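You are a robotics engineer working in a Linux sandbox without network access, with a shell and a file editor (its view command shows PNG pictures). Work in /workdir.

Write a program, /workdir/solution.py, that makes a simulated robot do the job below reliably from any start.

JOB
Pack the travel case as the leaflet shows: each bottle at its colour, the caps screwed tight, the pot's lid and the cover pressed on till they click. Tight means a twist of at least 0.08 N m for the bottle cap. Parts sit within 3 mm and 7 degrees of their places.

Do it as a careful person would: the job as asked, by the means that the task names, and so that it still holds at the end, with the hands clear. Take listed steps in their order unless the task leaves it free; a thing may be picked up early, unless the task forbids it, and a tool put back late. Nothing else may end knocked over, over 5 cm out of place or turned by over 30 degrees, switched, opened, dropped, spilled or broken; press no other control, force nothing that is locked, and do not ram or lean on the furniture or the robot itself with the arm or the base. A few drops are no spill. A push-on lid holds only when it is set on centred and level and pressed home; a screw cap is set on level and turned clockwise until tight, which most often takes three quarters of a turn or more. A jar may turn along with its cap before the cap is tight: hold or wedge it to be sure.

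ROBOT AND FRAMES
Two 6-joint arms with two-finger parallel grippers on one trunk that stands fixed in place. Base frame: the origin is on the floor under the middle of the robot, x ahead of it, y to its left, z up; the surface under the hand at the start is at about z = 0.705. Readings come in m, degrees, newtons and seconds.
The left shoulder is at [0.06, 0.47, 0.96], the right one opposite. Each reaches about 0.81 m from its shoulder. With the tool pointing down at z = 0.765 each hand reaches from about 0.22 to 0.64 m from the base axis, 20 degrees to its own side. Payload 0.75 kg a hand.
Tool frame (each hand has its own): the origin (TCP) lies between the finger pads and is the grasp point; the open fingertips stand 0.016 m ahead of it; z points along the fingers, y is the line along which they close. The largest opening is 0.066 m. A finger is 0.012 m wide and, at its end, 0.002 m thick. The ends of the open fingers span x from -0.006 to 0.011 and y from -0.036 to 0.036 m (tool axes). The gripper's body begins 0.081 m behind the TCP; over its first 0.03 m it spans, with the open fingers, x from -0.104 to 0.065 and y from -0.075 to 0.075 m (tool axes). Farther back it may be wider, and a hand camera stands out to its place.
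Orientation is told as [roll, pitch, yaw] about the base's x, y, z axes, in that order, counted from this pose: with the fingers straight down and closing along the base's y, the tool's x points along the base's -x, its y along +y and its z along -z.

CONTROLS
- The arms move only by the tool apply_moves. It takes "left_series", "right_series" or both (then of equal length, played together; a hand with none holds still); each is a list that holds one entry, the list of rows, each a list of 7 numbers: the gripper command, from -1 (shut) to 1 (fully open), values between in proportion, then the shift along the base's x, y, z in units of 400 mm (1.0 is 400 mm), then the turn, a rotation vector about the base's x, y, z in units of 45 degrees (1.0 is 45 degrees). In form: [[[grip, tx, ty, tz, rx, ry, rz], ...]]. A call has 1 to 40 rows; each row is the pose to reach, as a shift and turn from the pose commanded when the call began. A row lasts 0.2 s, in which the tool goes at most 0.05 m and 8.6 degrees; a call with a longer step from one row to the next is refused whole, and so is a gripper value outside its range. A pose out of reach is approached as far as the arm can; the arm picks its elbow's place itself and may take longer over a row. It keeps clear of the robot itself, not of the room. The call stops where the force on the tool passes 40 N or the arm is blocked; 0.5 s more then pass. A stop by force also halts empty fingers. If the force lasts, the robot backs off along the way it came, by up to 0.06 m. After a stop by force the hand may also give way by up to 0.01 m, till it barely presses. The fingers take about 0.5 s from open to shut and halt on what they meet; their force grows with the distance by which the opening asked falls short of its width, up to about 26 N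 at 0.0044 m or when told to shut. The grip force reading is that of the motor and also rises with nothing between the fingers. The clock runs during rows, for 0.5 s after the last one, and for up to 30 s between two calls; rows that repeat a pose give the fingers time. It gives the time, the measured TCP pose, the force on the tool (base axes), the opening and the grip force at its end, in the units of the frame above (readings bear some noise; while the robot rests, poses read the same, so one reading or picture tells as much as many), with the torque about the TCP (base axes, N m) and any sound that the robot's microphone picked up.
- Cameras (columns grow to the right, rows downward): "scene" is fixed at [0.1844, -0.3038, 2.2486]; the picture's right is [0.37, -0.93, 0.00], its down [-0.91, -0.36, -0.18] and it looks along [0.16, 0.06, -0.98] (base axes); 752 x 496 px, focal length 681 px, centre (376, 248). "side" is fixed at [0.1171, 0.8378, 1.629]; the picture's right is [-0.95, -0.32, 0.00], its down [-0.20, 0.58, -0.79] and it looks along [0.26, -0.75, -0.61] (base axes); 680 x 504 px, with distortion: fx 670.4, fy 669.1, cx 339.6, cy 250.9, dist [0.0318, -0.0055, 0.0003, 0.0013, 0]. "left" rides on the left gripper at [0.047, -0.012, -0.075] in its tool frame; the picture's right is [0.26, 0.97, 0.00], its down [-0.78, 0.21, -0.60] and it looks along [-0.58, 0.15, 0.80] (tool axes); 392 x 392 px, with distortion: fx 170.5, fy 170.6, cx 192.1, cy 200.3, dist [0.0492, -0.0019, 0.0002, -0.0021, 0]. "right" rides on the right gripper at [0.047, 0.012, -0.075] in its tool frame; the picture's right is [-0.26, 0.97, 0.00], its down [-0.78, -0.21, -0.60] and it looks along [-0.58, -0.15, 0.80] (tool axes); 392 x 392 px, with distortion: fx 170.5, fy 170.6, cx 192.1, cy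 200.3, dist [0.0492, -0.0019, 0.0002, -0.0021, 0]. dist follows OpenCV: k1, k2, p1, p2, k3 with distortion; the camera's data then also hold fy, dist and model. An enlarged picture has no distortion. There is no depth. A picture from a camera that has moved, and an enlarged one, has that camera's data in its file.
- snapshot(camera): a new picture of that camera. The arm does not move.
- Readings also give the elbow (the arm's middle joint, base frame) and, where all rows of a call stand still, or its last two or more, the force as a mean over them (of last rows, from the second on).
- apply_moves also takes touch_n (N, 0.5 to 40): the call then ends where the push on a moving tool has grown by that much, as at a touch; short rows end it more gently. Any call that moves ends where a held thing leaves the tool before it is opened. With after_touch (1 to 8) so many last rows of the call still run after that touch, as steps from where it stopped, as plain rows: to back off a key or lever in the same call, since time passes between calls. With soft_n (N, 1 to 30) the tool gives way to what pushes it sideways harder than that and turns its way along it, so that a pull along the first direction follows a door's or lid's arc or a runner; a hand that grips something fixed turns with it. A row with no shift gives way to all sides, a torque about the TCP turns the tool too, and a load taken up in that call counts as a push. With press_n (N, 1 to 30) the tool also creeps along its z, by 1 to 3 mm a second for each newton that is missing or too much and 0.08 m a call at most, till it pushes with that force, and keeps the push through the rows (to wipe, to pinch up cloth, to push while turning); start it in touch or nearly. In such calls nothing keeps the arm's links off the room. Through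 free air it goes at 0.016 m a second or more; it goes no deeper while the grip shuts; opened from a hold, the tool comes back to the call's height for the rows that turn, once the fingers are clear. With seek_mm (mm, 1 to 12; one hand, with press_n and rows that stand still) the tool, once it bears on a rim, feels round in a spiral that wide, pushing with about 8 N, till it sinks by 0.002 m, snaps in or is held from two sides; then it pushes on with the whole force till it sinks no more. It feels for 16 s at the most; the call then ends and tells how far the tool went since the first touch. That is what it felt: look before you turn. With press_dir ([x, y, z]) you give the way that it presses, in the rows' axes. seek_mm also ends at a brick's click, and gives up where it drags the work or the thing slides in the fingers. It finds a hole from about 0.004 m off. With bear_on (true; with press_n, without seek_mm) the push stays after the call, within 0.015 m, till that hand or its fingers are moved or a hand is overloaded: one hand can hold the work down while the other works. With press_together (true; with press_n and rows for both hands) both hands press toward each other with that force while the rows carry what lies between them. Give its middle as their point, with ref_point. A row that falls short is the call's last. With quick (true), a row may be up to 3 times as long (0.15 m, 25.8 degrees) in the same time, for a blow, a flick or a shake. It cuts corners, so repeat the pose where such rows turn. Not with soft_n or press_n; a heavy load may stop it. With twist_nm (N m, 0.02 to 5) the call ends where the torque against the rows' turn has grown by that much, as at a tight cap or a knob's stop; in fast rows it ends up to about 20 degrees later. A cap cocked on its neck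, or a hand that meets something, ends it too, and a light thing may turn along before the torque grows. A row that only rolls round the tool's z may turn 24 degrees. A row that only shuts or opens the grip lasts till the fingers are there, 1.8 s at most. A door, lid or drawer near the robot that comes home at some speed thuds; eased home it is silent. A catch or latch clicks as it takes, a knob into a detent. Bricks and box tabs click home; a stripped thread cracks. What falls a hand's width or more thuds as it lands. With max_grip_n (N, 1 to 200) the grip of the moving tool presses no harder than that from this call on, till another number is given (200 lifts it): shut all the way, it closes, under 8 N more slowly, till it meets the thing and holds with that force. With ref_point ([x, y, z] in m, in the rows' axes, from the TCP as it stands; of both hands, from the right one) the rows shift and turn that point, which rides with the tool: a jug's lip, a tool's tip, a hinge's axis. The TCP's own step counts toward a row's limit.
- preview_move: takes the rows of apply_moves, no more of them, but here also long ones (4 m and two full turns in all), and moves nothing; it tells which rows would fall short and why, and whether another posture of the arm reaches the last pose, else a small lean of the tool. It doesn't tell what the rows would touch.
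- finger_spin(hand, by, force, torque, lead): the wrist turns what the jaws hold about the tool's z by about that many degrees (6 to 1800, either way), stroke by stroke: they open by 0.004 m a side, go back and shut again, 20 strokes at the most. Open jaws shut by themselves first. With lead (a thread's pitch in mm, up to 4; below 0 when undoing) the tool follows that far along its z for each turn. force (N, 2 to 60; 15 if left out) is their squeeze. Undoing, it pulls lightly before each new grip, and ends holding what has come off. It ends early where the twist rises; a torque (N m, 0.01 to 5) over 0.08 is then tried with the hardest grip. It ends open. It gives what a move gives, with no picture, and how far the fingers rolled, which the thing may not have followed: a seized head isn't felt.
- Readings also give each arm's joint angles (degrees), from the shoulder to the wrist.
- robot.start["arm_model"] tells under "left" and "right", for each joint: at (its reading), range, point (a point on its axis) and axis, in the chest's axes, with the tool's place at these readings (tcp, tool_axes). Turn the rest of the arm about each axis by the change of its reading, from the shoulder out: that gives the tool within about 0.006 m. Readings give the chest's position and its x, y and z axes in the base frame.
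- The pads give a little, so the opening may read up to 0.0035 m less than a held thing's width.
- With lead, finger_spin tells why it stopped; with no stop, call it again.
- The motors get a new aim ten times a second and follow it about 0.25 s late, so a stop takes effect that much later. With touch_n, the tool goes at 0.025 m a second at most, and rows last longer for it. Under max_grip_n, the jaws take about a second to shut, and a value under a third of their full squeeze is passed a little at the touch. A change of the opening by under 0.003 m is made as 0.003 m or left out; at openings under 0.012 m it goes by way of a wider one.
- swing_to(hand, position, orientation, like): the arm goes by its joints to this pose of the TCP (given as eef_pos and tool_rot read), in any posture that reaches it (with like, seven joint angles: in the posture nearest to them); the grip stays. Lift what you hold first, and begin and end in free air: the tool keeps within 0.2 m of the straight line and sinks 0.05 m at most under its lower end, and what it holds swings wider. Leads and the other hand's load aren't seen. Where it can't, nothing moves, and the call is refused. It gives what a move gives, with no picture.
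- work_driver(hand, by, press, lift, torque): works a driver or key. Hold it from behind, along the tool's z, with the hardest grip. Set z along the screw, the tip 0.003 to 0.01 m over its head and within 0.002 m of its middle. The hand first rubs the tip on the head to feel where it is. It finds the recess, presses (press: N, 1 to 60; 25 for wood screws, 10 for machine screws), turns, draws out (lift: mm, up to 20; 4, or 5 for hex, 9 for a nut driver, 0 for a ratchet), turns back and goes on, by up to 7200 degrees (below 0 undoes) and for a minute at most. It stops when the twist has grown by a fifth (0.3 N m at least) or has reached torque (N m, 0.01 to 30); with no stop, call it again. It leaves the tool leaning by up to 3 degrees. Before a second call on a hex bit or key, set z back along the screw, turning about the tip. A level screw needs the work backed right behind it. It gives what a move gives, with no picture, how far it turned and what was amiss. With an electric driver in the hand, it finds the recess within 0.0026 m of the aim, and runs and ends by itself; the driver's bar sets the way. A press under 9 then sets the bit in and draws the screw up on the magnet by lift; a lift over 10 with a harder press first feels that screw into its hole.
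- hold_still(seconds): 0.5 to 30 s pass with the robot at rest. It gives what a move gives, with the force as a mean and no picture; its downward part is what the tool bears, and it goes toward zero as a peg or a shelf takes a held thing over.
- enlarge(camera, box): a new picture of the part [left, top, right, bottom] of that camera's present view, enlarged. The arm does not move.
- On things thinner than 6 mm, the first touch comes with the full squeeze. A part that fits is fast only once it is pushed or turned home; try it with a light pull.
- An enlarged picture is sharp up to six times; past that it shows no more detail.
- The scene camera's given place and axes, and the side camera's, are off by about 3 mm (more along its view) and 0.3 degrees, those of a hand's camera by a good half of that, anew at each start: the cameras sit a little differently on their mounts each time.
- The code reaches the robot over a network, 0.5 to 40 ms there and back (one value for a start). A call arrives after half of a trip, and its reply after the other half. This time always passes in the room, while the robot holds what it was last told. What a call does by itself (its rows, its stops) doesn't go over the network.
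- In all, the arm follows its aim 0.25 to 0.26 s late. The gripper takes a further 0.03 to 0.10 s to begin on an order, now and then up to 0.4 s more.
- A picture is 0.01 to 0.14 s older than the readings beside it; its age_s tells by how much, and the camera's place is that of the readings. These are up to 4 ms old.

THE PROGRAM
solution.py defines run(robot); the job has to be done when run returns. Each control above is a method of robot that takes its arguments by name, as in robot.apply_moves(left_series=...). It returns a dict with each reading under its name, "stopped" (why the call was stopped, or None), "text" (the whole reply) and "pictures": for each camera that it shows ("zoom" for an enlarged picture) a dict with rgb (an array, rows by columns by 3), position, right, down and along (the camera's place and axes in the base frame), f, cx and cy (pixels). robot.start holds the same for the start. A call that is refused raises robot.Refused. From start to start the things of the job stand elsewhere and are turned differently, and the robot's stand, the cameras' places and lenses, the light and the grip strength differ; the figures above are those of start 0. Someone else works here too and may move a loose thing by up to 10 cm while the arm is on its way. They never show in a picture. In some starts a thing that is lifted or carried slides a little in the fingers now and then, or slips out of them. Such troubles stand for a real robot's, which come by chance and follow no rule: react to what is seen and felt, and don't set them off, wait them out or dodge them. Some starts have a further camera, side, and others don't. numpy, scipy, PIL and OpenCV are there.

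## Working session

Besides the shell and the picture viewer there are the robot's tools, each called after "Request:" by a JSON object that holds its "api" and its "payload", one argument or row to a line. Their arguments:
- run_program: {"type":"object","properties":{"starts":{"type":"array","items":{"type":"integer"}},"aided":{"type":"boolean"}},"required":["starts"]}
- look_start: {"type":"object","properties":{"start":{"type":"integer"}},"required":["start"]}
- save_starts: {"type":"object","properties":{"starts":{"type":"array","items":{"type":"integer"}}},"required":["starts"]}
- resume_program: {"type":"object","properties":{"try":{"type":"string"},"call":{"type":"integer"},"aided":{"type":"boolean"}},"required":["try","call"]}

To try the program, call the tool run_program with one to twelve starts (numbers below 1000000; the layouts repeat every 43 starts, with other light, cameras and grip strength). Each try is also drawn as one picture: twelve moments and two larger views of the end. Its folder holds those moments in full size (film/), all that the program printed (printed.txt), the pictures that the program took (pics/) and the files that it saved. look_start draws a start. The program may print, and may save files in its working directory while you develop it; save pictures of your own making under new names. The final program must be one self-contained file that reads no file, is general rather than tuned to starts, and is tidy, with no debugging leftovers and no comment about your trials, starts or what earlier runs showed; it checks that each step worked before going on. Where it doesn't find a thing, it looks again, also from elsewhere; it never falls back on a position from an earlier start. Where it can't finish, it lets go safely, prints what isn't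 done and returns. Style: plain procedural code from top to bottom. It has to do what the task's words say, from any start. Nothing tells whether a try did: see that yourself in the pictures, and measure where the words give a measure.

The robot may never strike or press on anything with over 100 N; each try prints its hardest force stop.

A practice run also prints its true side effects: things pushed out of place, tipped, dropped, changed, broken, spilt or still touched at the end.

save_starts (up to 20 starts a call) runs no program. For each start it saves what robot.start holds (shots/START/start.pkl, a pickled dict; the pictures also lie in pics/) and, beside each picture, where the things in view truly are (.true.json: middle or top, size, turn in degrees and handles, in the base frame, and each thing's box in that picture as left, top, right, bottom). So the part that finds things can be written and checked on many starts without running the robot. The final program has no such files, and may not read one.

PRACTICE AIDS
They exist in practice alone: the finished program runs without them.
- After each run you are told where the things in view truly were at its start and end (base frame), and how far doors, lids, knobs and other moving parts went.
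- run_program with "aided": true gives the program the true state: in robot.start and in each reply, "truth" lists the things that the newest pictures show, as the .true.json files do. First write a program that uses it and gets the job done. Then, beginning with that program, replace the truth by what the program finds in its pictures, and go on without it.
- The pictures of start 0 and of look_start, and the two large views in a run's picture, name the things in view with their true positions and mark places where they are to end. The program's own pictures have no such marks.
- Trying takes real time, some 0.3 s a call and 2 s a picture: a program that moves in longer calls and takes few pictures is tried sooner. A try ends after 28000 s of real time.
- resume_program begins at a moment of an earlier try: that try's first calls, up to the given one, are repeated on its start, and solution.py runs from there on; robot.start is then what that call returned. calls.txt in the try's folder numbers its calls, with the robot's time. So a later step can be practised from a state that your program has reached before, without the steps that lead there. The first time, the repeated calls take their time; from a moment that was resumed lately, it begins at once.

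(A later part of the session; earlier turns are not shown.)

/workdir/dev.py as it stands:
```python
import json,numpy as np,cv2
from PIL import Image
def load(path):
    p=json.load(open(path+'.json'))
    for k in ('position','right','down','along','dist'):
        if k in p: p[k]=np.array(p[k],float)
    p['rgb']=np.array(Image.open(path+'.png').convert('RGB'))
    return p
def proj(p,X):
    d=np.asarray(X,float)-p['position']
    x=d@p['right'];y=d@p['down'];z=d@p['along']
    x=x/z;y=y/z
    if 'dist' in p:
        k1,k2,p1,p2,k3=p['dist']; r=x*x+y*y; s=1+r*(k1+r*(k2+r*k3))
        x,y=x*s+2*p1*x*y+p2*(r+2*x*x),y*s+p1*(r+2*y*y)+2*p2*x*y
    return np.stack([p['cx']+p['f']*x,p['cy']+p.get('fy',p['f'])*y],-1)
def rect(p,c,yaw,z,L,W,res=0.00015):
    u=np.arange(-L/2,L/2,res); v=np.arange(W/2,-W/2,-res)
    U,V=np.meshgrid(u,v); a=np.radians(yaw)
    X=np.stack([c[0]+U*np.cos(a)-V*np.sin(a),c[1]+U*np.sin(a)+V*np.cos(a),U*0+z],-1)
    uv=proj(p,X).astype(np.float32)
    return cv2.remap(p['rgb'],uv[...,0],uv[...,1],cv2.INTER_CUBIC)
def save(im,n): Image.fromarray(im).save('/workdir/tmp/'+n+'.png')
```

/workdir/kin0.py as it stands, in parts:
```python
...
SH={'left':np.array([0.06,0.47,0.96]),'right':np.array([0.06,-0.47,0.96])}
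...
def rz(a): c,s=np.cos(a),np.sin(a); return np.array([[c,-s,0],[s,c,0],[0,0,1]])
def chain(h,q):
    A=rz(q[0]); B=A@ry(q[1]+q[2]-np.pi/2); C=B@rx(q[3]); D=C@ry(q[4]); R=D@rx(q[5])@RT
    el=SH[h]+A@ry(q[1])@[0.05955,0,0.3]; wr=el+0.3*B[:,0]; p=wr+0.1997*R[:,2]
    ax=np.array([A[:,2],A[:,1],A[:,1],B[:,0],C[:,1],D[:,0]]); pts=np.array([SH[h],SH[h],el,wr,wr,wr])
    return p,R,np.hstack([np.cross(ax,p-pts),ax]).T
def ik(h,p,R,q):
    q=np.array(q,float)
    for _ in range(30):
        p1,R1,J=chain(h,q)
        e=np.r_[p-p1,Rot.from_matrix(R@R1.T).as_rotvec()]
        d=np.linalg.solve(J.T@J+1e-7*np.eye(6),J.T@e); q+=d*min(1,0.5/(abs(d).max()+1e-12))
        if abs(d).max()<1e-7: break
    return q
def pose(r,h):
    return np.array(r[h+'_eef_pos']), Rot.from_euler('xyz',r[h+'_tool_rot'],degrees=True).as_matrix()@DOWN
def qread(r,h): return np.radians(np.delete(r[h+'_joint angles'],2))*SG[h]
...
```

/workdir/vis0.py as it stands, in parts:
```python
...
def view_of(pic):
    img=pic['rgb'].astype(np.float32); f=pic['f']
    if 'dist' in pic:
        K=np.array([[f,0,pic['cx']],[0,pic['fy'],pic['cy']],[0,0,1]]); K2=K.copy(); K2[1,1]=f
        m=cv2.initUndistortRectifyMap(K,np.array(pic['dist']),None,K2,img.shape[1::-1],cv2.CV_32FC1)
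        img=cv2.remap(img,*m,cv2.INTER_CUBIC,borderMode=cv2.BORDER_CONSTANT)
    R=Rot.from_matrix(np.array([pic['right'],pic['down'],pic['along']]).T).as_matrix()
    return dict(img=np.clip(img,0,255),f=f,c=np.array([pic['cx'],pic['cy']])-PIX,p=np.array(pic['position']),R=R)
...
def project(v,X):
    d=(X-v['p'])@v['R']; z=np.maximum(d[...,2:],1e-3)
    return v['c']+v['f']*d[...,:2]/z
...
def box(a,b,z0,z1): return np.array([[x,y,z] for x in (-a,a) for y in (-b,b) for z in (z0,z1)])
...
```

View /workdir/tmp/a23.png

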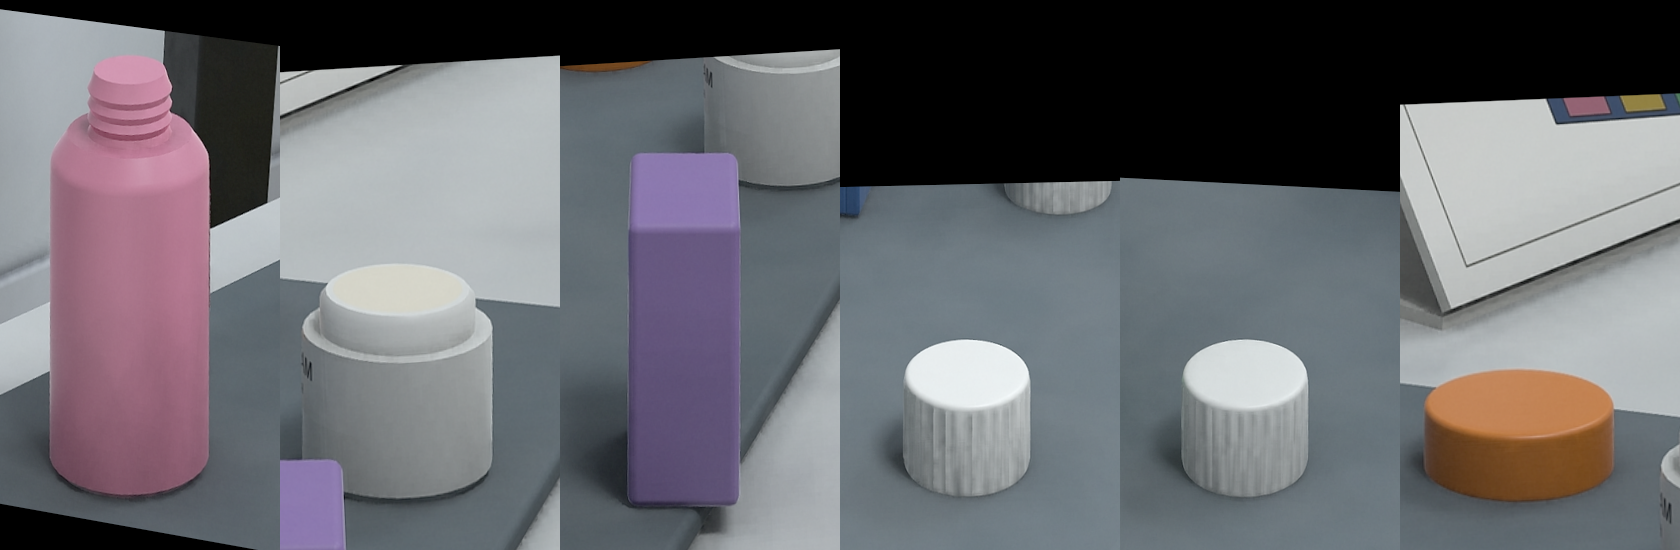

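View /workdir/tmp/b29.png

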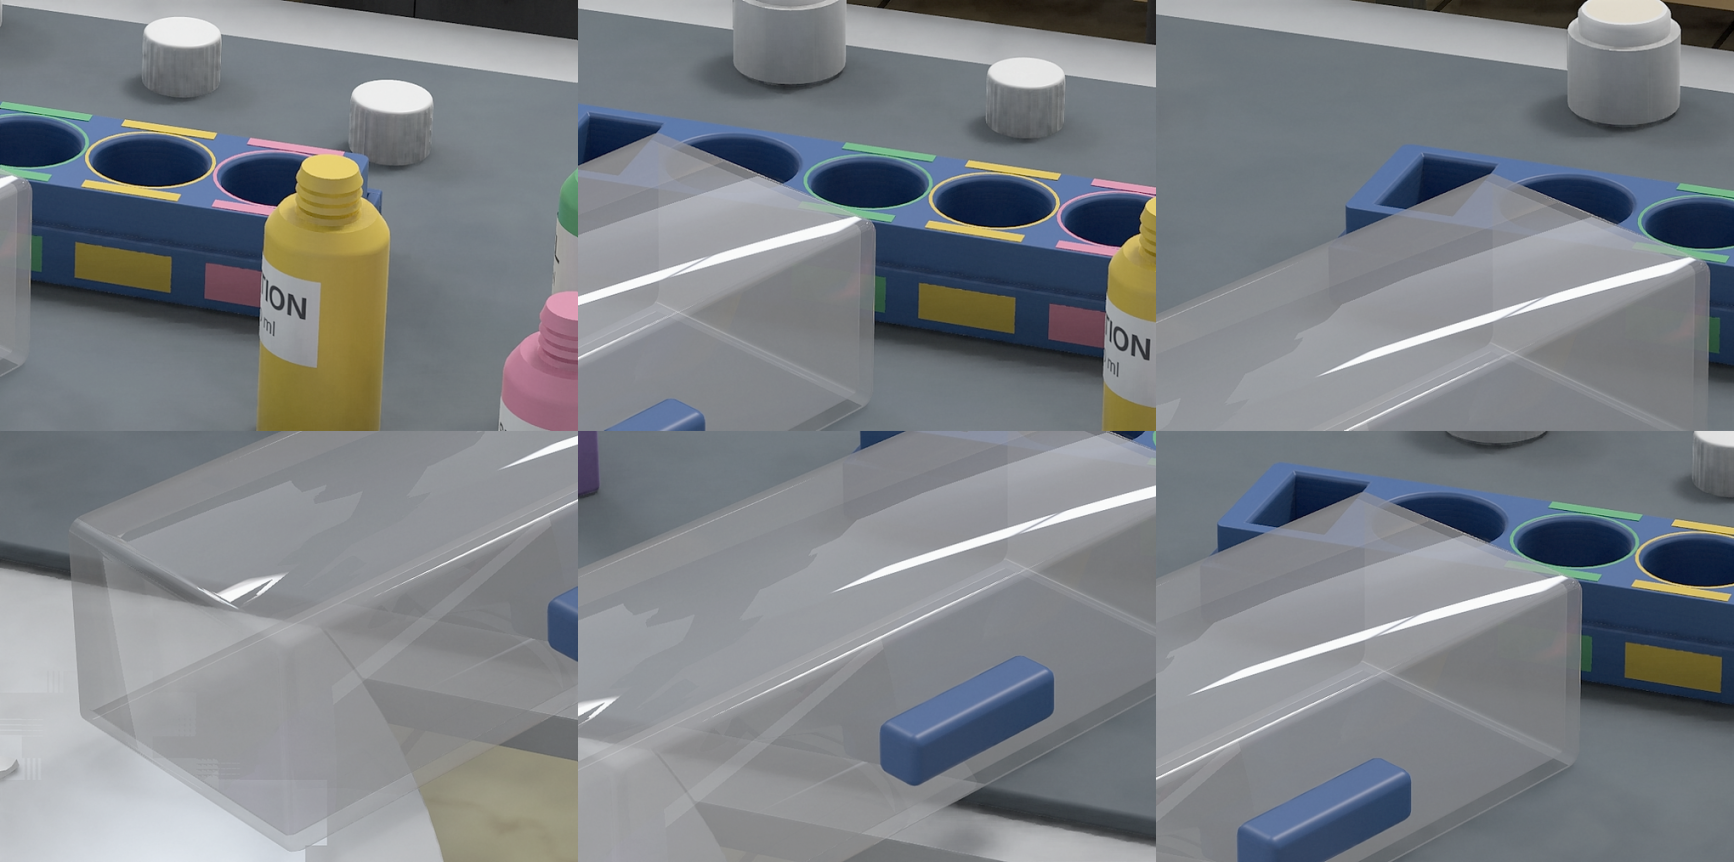

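```bash
cd /workdir; cat > an5.py <<'EOF'
from kin0 import *
np.set_printoptions(precision=2,suppress=True,linewidth=190)
for s in (0,6,14,16):
    d=pickle.load(open(f'runs/006_start{s}/data.pkl','rb'))[5:]
    for h in SH:
        Q=[];E=[]
        for hh,pic,r,cmd in d:
            if hh!=h: continue
            q=ik(h,*pose(r,h),qread(r,h)); Q.append(q); E.append(ik(h,*cmd,q)-q)
        Q=np.degrees(Q);E=np.degrees(E); dQ=np.diff(Q,axis=0); Q=Q[1:];E=E[1:]; out=''
        for j in range(6):
            k=abs(dQ[:,j])>1.0; sg=np.sign(dQ[k,j])
            c=np.linalg.lstsq(np.c_[sg*0+1,sg],E[k,j],rcond=None)[0]; out+=' | %5.2f %4.2f sd %.2f'%(c[0],c[1],np.std(E[k,j]-c[0]-c[1]*sg))
        print(s,h[0],out)
        if s==0 and h=='left':
            for q,e,dq in zip(Q,E,dQ): print(q.round(0),np.sign(dq),e)
EOF
python3 an5.py
```

```text
0 l  | -0.08 0.22 sd 0.32 | -0.51 1.06 sd 0.34 | -0.24 0.25 sd 0.58 |  0.14 0.17 sd 0.94 | -0.21 0.04 sd 0.51 | -0.09 0.00 sd 0.41
[-61.  27.  78.  -1.  76. -17.] [-1. -1.  1. -1.  1.  1.] [-0.55 -1.3  -0.04  0.7   0.19 -0.39]
[-56.  28.  68. -11.  65. -98.] [ 1.  1. -1. -1. -1. -1.] [ 0.52  0.36 -0.17 -1.37 -0.73  0.76]
[-64.  37.  61.  -1.  83.  17.] [-1.  1. -1.  1.  1.  1.] [-0.56  0.22  0.08  1.19 -0.88 -0.35]
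[-58.  27.  75.   0.  79. -78.] [ 1. -1.  1.  1. -1. -1.] [ 0.32 -1.59  0.43 -0.42 -0.29  0.02]
[-44.  64.  15.  -6. 110.  14.] [ 1.  1. -1. -1.  1.  1.] [-0.3  -0.09  0.11  1.2  -0.58  0.59]
[-63.  30.  66.   1.  86. -89.] [-1. -1.  1.  1. -1. -1.] [ 0.21 -1.92  0.67 -0.75 -0.42  0.03]
[-56.  32.  74.   1.  74. -83.] [ 1.  1.  1. -1. -1.  1.] [ 0.31  0.93  0.16 -0.64 -0.41  0.4 ]
[-65.  33.  69.   9.  78. -78.] [-1.  1. -1.  1.  1.  1.] [-0.08  0.74 -0.79 -0.22  0.26  0.19]
[ -58.   46.   49.    1.   85. -107.] [ 1.  1. -1. -1.  1. -1.] [ 0.59  0.54 -0.47 -1.25 -0.44  0.25]
[-54.  44.  53.  -0.  85. -46.] [ 1. -1.  1. -1.  1.  1.] [-0.02 -1.4  -0.93  0.18  0.64  0.14]
[-51.  45.  50.   1.  91. -68.] [ 1.  1. -1.  1.  1. -1.] [ 0.35  1.09 -1.48 -0.33  0.62 -0.18]
[-49.  51.  34.  -1.  95.  -3.] [ 1.  1. -1. -1.  1.  1.] [-0.28  0.19 -0.    1.02 -0.44  0.05]
[-53.  22.  83.  -1.  77. -13.] [-1. -1.  1.  1. -1. -1.] [-0.47 -1.45  0.43  0.93 -0.61 -0.55]
[-45.  45.  52.  -6.  99. -61.] [ 1.  1. -1. -1.  1. -1.] [ 0.13  1.13 -1.36 -0.27  0.61 -0.42]
[-47.  44.  49.  -1.  90.  -9.] [-1. -1. -1.  1. -1.  1.] [-0.59 -1.91 -0.7   1.23 -0.13 -0.18]
[-53.  36.  63.   0.  83. -83.] [-1. -1.  1.  1. -1. -1.] [-0.06 -1.66  0.03 -0.4  -0.04  0.02]
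[-62.  44.  56.  19.  95.  18.] [-1.  1. -1.  1.  1.  1.] [-0.66  0.36  0.27  1.62 -0.8  -0.82]
[-62.  44.  58.   1.  79. -72.] [ 1.  1.  1. -1. -1. -1.] [ 0.28 -1.12 -0.45 -0.76  0.23 -0.1 ]
[-41.  50.  47.  -1.  84.  32.] [ 1.  1. -1. -1.  1.  1.] [-0.28  0.09  0.18  1.36 -1.12 -0.46]
[-56.  42.  62.   9.  75. -22.] [-1. -1.  1.  1. -1. -1.] [-0.43 -1.64 -0.28  0.83  0.12 -0.91]
[-62.  50.  37.   1.  93. -95.] [-1.  1. -1. -1.  1. -1.] [ 0.17  0.93 -1.51 -1.12  0.68  0.08]
0 r  |  0.24 0.18 sd 0.33 | -0.62 0.96 sd 0.26 | -0.13 0.36 sd 0.31 | -0.28 -0.13 sd 0.76 | -0.20 0.24 sd 0.39 |  0.29 -0.09 sd 0.52
6 l  | -0.11 0.16 sd 0.32 | -0.11 1.12 sd 0.41 | -0.90 0.31 sd 1.01 |  0.28 0.12 sd 0.99 |  0.20 0.00 sd 0.78 | -0.08 -0.10 sd 0.43
6 r  |  0.07 0.22 sd 0.36 | -0.41 0.78 sd 0.36 | -0.24 0.56 sd 0.33 | -0.05 0.04 sd 0.78 | -0.08 0.38 sd 0.36 |  0.09 -0.03 sd 0.62
14 l  | -0.10 0.12 sd 0.34 | -0.29 1.25 sd 0.49 | -0.76 0.59 sd 0.87 |  0.32 -0.30 sd 0.80 |  0.11 0.31 sd 0.64 | -0.11 0.14 sd 0.45
14 r  | -0.95 -0.00 sd 1.61 | -0.63 0.95 sd 3.31 |  0.09 -0.08 sd 5.49 |  3.65 -0.67 sd 4.37 |  1.76 0.25 sd 5.01 | -8.84 0.91 sd 11.58
16 l  | -0.17 -0.01 sd 0.34 | -0.83 1.04 sd 1.02 |  0.20 0.32 sd 1.69 |  0.14 -0.61 sd 0.52 | -0.17 0.32 sd 0.87 | -0.16 0.05 sd 0.39
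16 r  | -0.08 0.04 sd 0.23 | -0.27 1.12 sd 0.37 | -0.41 0.30 sd 0.76 | -0.01 -0.25 sd 0.60 | -0.04 0.22 sd 0.54 |  0.04 0.13 sd 0.24
```

```bash
cd /workdir; cat > an5.py <<'EOF'
from kin0 import *
from scipy.optimize import least_squares
np.set_printoptions(precision=2,suppress=True,linewidth=190)
for s in (0,6,14,16):
    d=pickle.load(open(f'runs/006_start{s}/data.pkl','rb'))[5:]; st=pickle.load(open(f'shots/{s}/start.pkl','rb'))
    for h in SH:
        if (s,h)==(14,'right'): continue
        D=[(ik(h,*pose(r,h),qread(r,h)),cmd) for hh,pic,r,cmd in d if hh==h]; Q=np.array([x[0] for x in D]); dQ=np.degrees(np.diff(Q,axis=0))
        def err(x): return np.degrees([ik(h,c[0]+x[:3]/1000,c[1]@Rot.from_rotvec(x[3:6],degrees=True).as_matrix(),q)-q for q,c in D[1:]])
        def f(x): return np.r_[((err(x)-x[6:12]-x[12:18]*np.sign(dQ))*(abs(dQ)>1)).ravel(),x[:3]*0.02]
        o=least_squares(f,np.zeros(18),loss='soft_l1',f_scale=0.2); x=o.x
        print(s,h,st[h+'_tool_rot'],x[:3],x[3:6],'c',x[6:12],'d',x[12:],'sd',o.fun[:-3].reshape(-1,6).std(0))
        if s==0 and h=='left':
            for q,e,dq in zip(Q[1:],err(x),dQ): print(np.degrees(q).round(0),np.sign(dq),e)
EOF
python3 an5.py
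```

```text
0 left [0.6, 0.4, -0.1] [-0.36 -0.06  8.86] [ 1.01 -0.85  1.87] c [-0.09 -1.68  0.11  0.07 -0.33  1.74] d [0.16 1.15 0.4  0.14 0.17 0.23] sd [0.07 0.16 0.26 0.13 0.19 0.15]
[-61.  27.  78.  -1.  76. -17.] [-1. -1.  1. -1.  1.  1.] [-0.29 -2.51  0.2  -0.05  0.06  1.92]
[-56.  28.  68. -11.  65. -98.] [ 1.  1. -1. -1. -1. -1.] [ 0.07 -0.51 -0.36 -0.03 -0.68  1.43]
[-64.  37.  61.  -1.  83.  17.] [-1.  1. -1.  1.  1.  1.] [-0.13 -0.51 -0.33 -0.05 -0.22  2.11]
[-58.  27.  75.   0.  79. -78.] [ 1. -1.  1.  1. -1. -1.] [ 0.03 -2.8   0.67  0.19 -0.49  1.47]
[-44.  64.  15.  -6. 110.  14.] [ 1.  1. -1. -1.  1.  1.] [ 0.09 -0.73 -0.32 -0.05 -0.04  2.32]
[-63.  30.  66.   1.  86. -89.] [-1. -1.  1.  1. -1. -1.] [-0.16 -2.93  0.63  0.07 -0.42  1.47]
[-56.  32.  74.   1.  74. -83.] [ 1.  1.  1. -1. -1.  1.] [-0.01 -0.42  0.74  0.09 -0.76  1.75]
[-65.  33.  69.   9.  78. -78.] [-1.  1. -1.  1.  1.  1.] [-0.34 -0.59 -0.15  0.37 -0.19  1.78]
[ -58.   46.   49.    1.   85. -107.] [ 1.  1. -1. -1.  1. -1.] [ 0.16 -0.54 -0.15 -0.15 -0.42  1.58]
[-54.  44.  53.  -0.  85. -46.] [ 1. -1.  1. -1.  1.  1.] [-0.01 -2.92  0.14  0.06 -0.23  2.02]
[-51.  45.  50.   1.  91. -68.] [ 1.  1. -1.  1.  1. -1.] [ 0.17 -0.51 -0.3   0.05 -0.23  1.53]
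[-49.  51.  34.  -1.  95.  -3.] [ 1.  1. -1. -1.  1.  1.] [ 0.03 -0.98  0.53  0.03 -0.68  2.15]
[-53.  22.  83.  -1.  77. -13.] [-1. -1.  1.  1. -1. -1.] [-0.16 -2.57  0.42  0.11 -0.53  1.81]
[-45.  45.  52.  -6.  99. -61.] [ 1.  1. -1. -1.  1. -1.] [ 0.02 -0.52 -0.26 -0.07 -0.16  1.32]
[-47.  44.  49.  -1.  90.  -9.] [-1. -1. -1.  1. -1.  1.] [-0.29 -3.04 -0.34  0.34 -0.35  1.98]
[-53.  36.  63.   0.  83. -83.] [-1. -1.  1.  1. -1. -1.] [-0.38 -2.87  0.42  0.31 -0.33  1.49]
[-62.  44.  56.  19.  95.  18.] [-1.  1. -1.  1.  1.  1.] [-0.28 -0.51 -0.2   0.52 -0.15  1.76]
[-62.  44.  58.   1.  79. -72.] [ 1.  1.  1. -1. -1. -1.] [ 0.07 -2.63  0.6  -0.27 -0.54  1.47]
[-41.  50.  47.  -1.  84.  32.] [ 1.  1. -1. -1.  1.  1.] [ 0.16 -0.47 -0.45  0.04 -0.09  1.98]
[-56.  42.  62.   9.  75. -22.] [-1. -1.  1.  1. -1. -1.] [-0.21 -3.06  0.54  0.14 -0.47  1.44]
[-62.  50.  37.   1.  93. -95.] [-1.  1. -1. -1.  1. -1.] [-0.19 -0.33 -0.81 -0.18  0.29  1.64]
0 right [-0.4, 0.5, 0.1] [ 1.93 -2.03  6.67] [-0.59 -0.96 10.26] c [-0.21 -1.5  -0.07 -0.06 -0.12 10.  ] d [0.18 1.11 0.47 0.17 0.22 0.24] sd [0.09 0.14 0.11 0.12 0.11 0.15]
6 left [0.9, 0.4, -0.1] [-2.83  0.32 10.31] [ 1.21 -0.75  8.14] c [-0.25 -1.91  0.41 -0.04 -0.36  7.89] d [0.11 0.93 0.14 0.13 0.08 0.15] sd [0.09 0.16 0.46 0.14 0.36 0.24]
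6 right [-0.2, 0.6, 0.1] [ 0.36 -1.33  7.9 ] [-0.18 -0.96 -8.46] c [-0.11 -1.43 -0.34  0.02  0.3  -8.59] d [0.19 0.83 0.47 0.12 0.22 0.2 ] sd [0.11 0.23 0.27 0.1  0.25 0.19]
14 left [0.5, 0.4, -0.1] [-2.71 -2.16  6.35] [ 0.99 -0.76  4.17] c [-0.35 -1.25 -0.4  -0.09 -0.27  3.82] d [0.15 1.19 0.4  0.12 0.19 0.24] sd [0.13 0.23 0.37 0.11 0.25 0.18]
16 left [0.6, 0.6, 0.0] [ 4.17 -0.85  3.51] [ 0.9  -1.02  4.76] c [ 0.2  -0.87 -0.26  0.03 -0.51  4.92] d [0.09 1.12 0.55 0.16 0.34 0.25] sd [0.18 0.42 0.54 0.1  0.5  0.25]
16 right [-0.4, 0.4, 0.1] [-3.96 -1.11 16.96] [-0.77 -0.62 25.08] c [ 0.16 -2.3  -0.23  0.08  1.09 25.32] d [0.13 1.11 0.23 0.1  0.16 0.25] sd [0.13 0.33 0.51 0.15 0.29 0.16]
```

```bash
cd /workdir; cat > an1.py <<'EOF'
from kin0 import *
np.set_printoptions(precision=2,suppress=True,linewidth=170)
for run in ('005_start0',):
  log=pickle.load(open(f'runs/{run}/log.pkl','rb'))
  for h in SH:
   for part in (log[1:36],log[37:72]):
    E=[];W=[]
    for i,(r,c) in enumerate(part):
        qr=qread(r,h); p,R=pose(r,h); q=ik(h,p,R,qr); qc=ik(h,*c[h],qr); J=chain(h,q)[2]
        A=rz(q[0]); E.append(np.degrees(qc-q)); W.append(np.r_[A.T@r[h+'_wrist_force'],A.T@r[h+'_moment']])
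    E=np.array(E);W=np.array(W)
    c=np.linalg.lstsq(np.c_[E,E[:,0]*0+1],W,rcond=None)[0]
    print(h,np.degrees(q)); print(c[:6].T, np.std(np.c_[E,E[:,0]*0+1]@c-W,0))
    Jl=np.vstack([A.T@J[:3],A.T@J[3:]]); print('invJT rows x,z,my\n',np.linalg.inv(Jl.T)[[0,2,4]], '\npinv\n',np.linalg.pinv(Jl[:3].T))
    break
EOF
python3 an1.py
```

```text
left [-39.74  34.56  78.31  -0.06  67.99 -39.51]
[[-17.1   -2.83  16.99  -7.61  16.24   1.19]
 [ -3.52  -0.19  -1.99  -1.04  -0.85  -0.02]
 [ -3.47   2.78   3.53  -1.55   1.75   0.73]
 [ -0.26   0.01  -0.    -0.13  -0.01   0.  ]
 [ -0.49   0.06   0.27  -0.34   0.22  -0.08]
 [  0.23  -0.     0.01   0.09  -0.01  -0.03]] [2.1  0.45 0.47 0.03 0.08 0.02]
invJT rows x,z,my
 [[ 0.    3.27 -5.86  0.    2.59 -0.  ]
 [ 0.   -1.38 -1.14  0.    2.52 -0.  ]
 [ 0.    0.66 -1.17  0.    1.51 -0.  ]] 
pinv
 [[-0.    1.19 -2.17 -0.   -2.19 -0.  ]
 [ 1.78 -0.    0.    0.67  0.    0.  ]
 [ 0.   -2.06  0.07 -0.    0.95  0.  ]]
right [34.62 28.46 89.36  0.07 62.63 34.88]
[[-11.78  -4.84   8.76  -6.12   9.18  -3.93]
 [  0.61  -0.09   0.75  -0.57   0.23  -1.41]
 [ -1.07   2.71   3.1   -1.98   1.95  -2.17]
 [ -0.27  -0.     0.02  -0.08  -0.04   0.02]
 [ -0.31   0.01   0.04  -0.33  -0.04  -0.3 ]
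 [  0.15  -0.     0.01   0.08   0.01   0.08]] [1.42 0.45 0.5  0.02 0.04 0.02]
invJT rows x,z,my
 [[ 0.    2.96 -5.13 -0.    2.18  0.  ]
 [ 0.   -1.56 -1.06 -0.    2.62  0.  ]
 [ 0.    0.59 -1.02 -0.    1.43  0.  ]] 
pinv
 [[ 0.    1.22 -2.13  0.   -2.02 -0.  ]
 [ 1.9   0.   -0.    0.73 -0.   -0.  ]
 [-0.   -2.23  0.1   0.    1.    0.  ]]
```

```bash
cd /workdir
cat > an6.py <<'EOF'
from vis0 import *
from dev import save
from scipy.optimize import least_squares
np.set_printoptions(precision=2,suppress=True,linewidth=190)
# finger silhouette lines, fitted over all starts with a free mount shift each
V=[]
for s in range(30):
    st=pickle.load(open(f'shots/{s}/start.pkl','rb'))
    for h in SH:
        v=view_of(st['pictures'][h]); p,R=pose(st,h); v['p']=R.T@(v['p']-p); v['R']=R.T@v['R']; v['h']=h; V.append(v)
for h in SH:
    W=[v for v in V if v['h']==h]; print(h,np.mean([v['p'] for v in W],0)*1000, Rot.from_matrix(np.mean([v['R'] for v in W],0)).as_rotvec(degrees=True), np.std([v['p'] for v in W],0)*1000)
ims=[]
for h in SH:
    m=np.median([v['img'] for v in V if v['h']==h],0); im=cv2.resize((255*(m/255)**0.5).astype(np.uint8),None,fx=2,fy=2,interpolation=cv2.INTER_CUBIC)
    v=[v for v in V if v['h']==h][0]
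    for sg in (1,-1):
      for z,x,th in ((0.016,0.006,0.002),(0,0.0085,0.006),(-0.02,0.012,0.012),(-0.045,0.017,0.02)):
        P=np.array([[x,sg*0.033,z],[-x,sg*0.033,z],[-x,sg*(0.033+th),z],[x,sg*(0.033+th),z]])
        cv2.polylines(im,[(project(v,P)*2+.5).round().astype(np.int32)],True,(255,255,0),1)
    ims.append(im[220:])
a=np.hstack(ims); ims=[]
for s in (29,22):
    st=pickle.load(open(f'shots/{s}/start.pkl','rb')); v=view_of(st['pictures']['side']); im=cv2.resize((255*(v['img']/255)**0.5).astype(np.uint8),None,fx=2,fy=2,interpolation=cv2.INTER_CUBIC)
    def drawbox(B,col):
        uv=(project(v,B)*2).astype(int)
        for i in range(8):
            for k in (1,2,4):
                if i&k==0: cv2.line(im,tuple(map(int,uv[i])),tuple(map(int,uv[i+k])),col,1)
    for h in SH:
        p,R=pose(st,h)
        for c,a1,b1,z0,z1 in (([0,0,0],.035,.075,-.10,-.081),([-.11,0,0],.03,.025,-.13,-.085),([0,0,0],.025,.03,-.22,-.1)): drawbox((box(a1,b1,z0,z1)+c)@R.T+p,(255,255,0))
    drawbox(box(0.16,0.6,0.785,0.83),(0,255,255))
    ims.append(im[:560,250:250+784])
save(np.vstack([a,np.hstack(ims)]),'a')
EOF
python3 an6.py
```

```text
left [ 47.23 -12.46 -74.91] [-31.17 -24.01  72.43] [0.6  0.57 0.18]
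right [ 47.11  12.53 -74.64] [-25.72 -33.39 100.79] [0.55 0.54 0.25]
```

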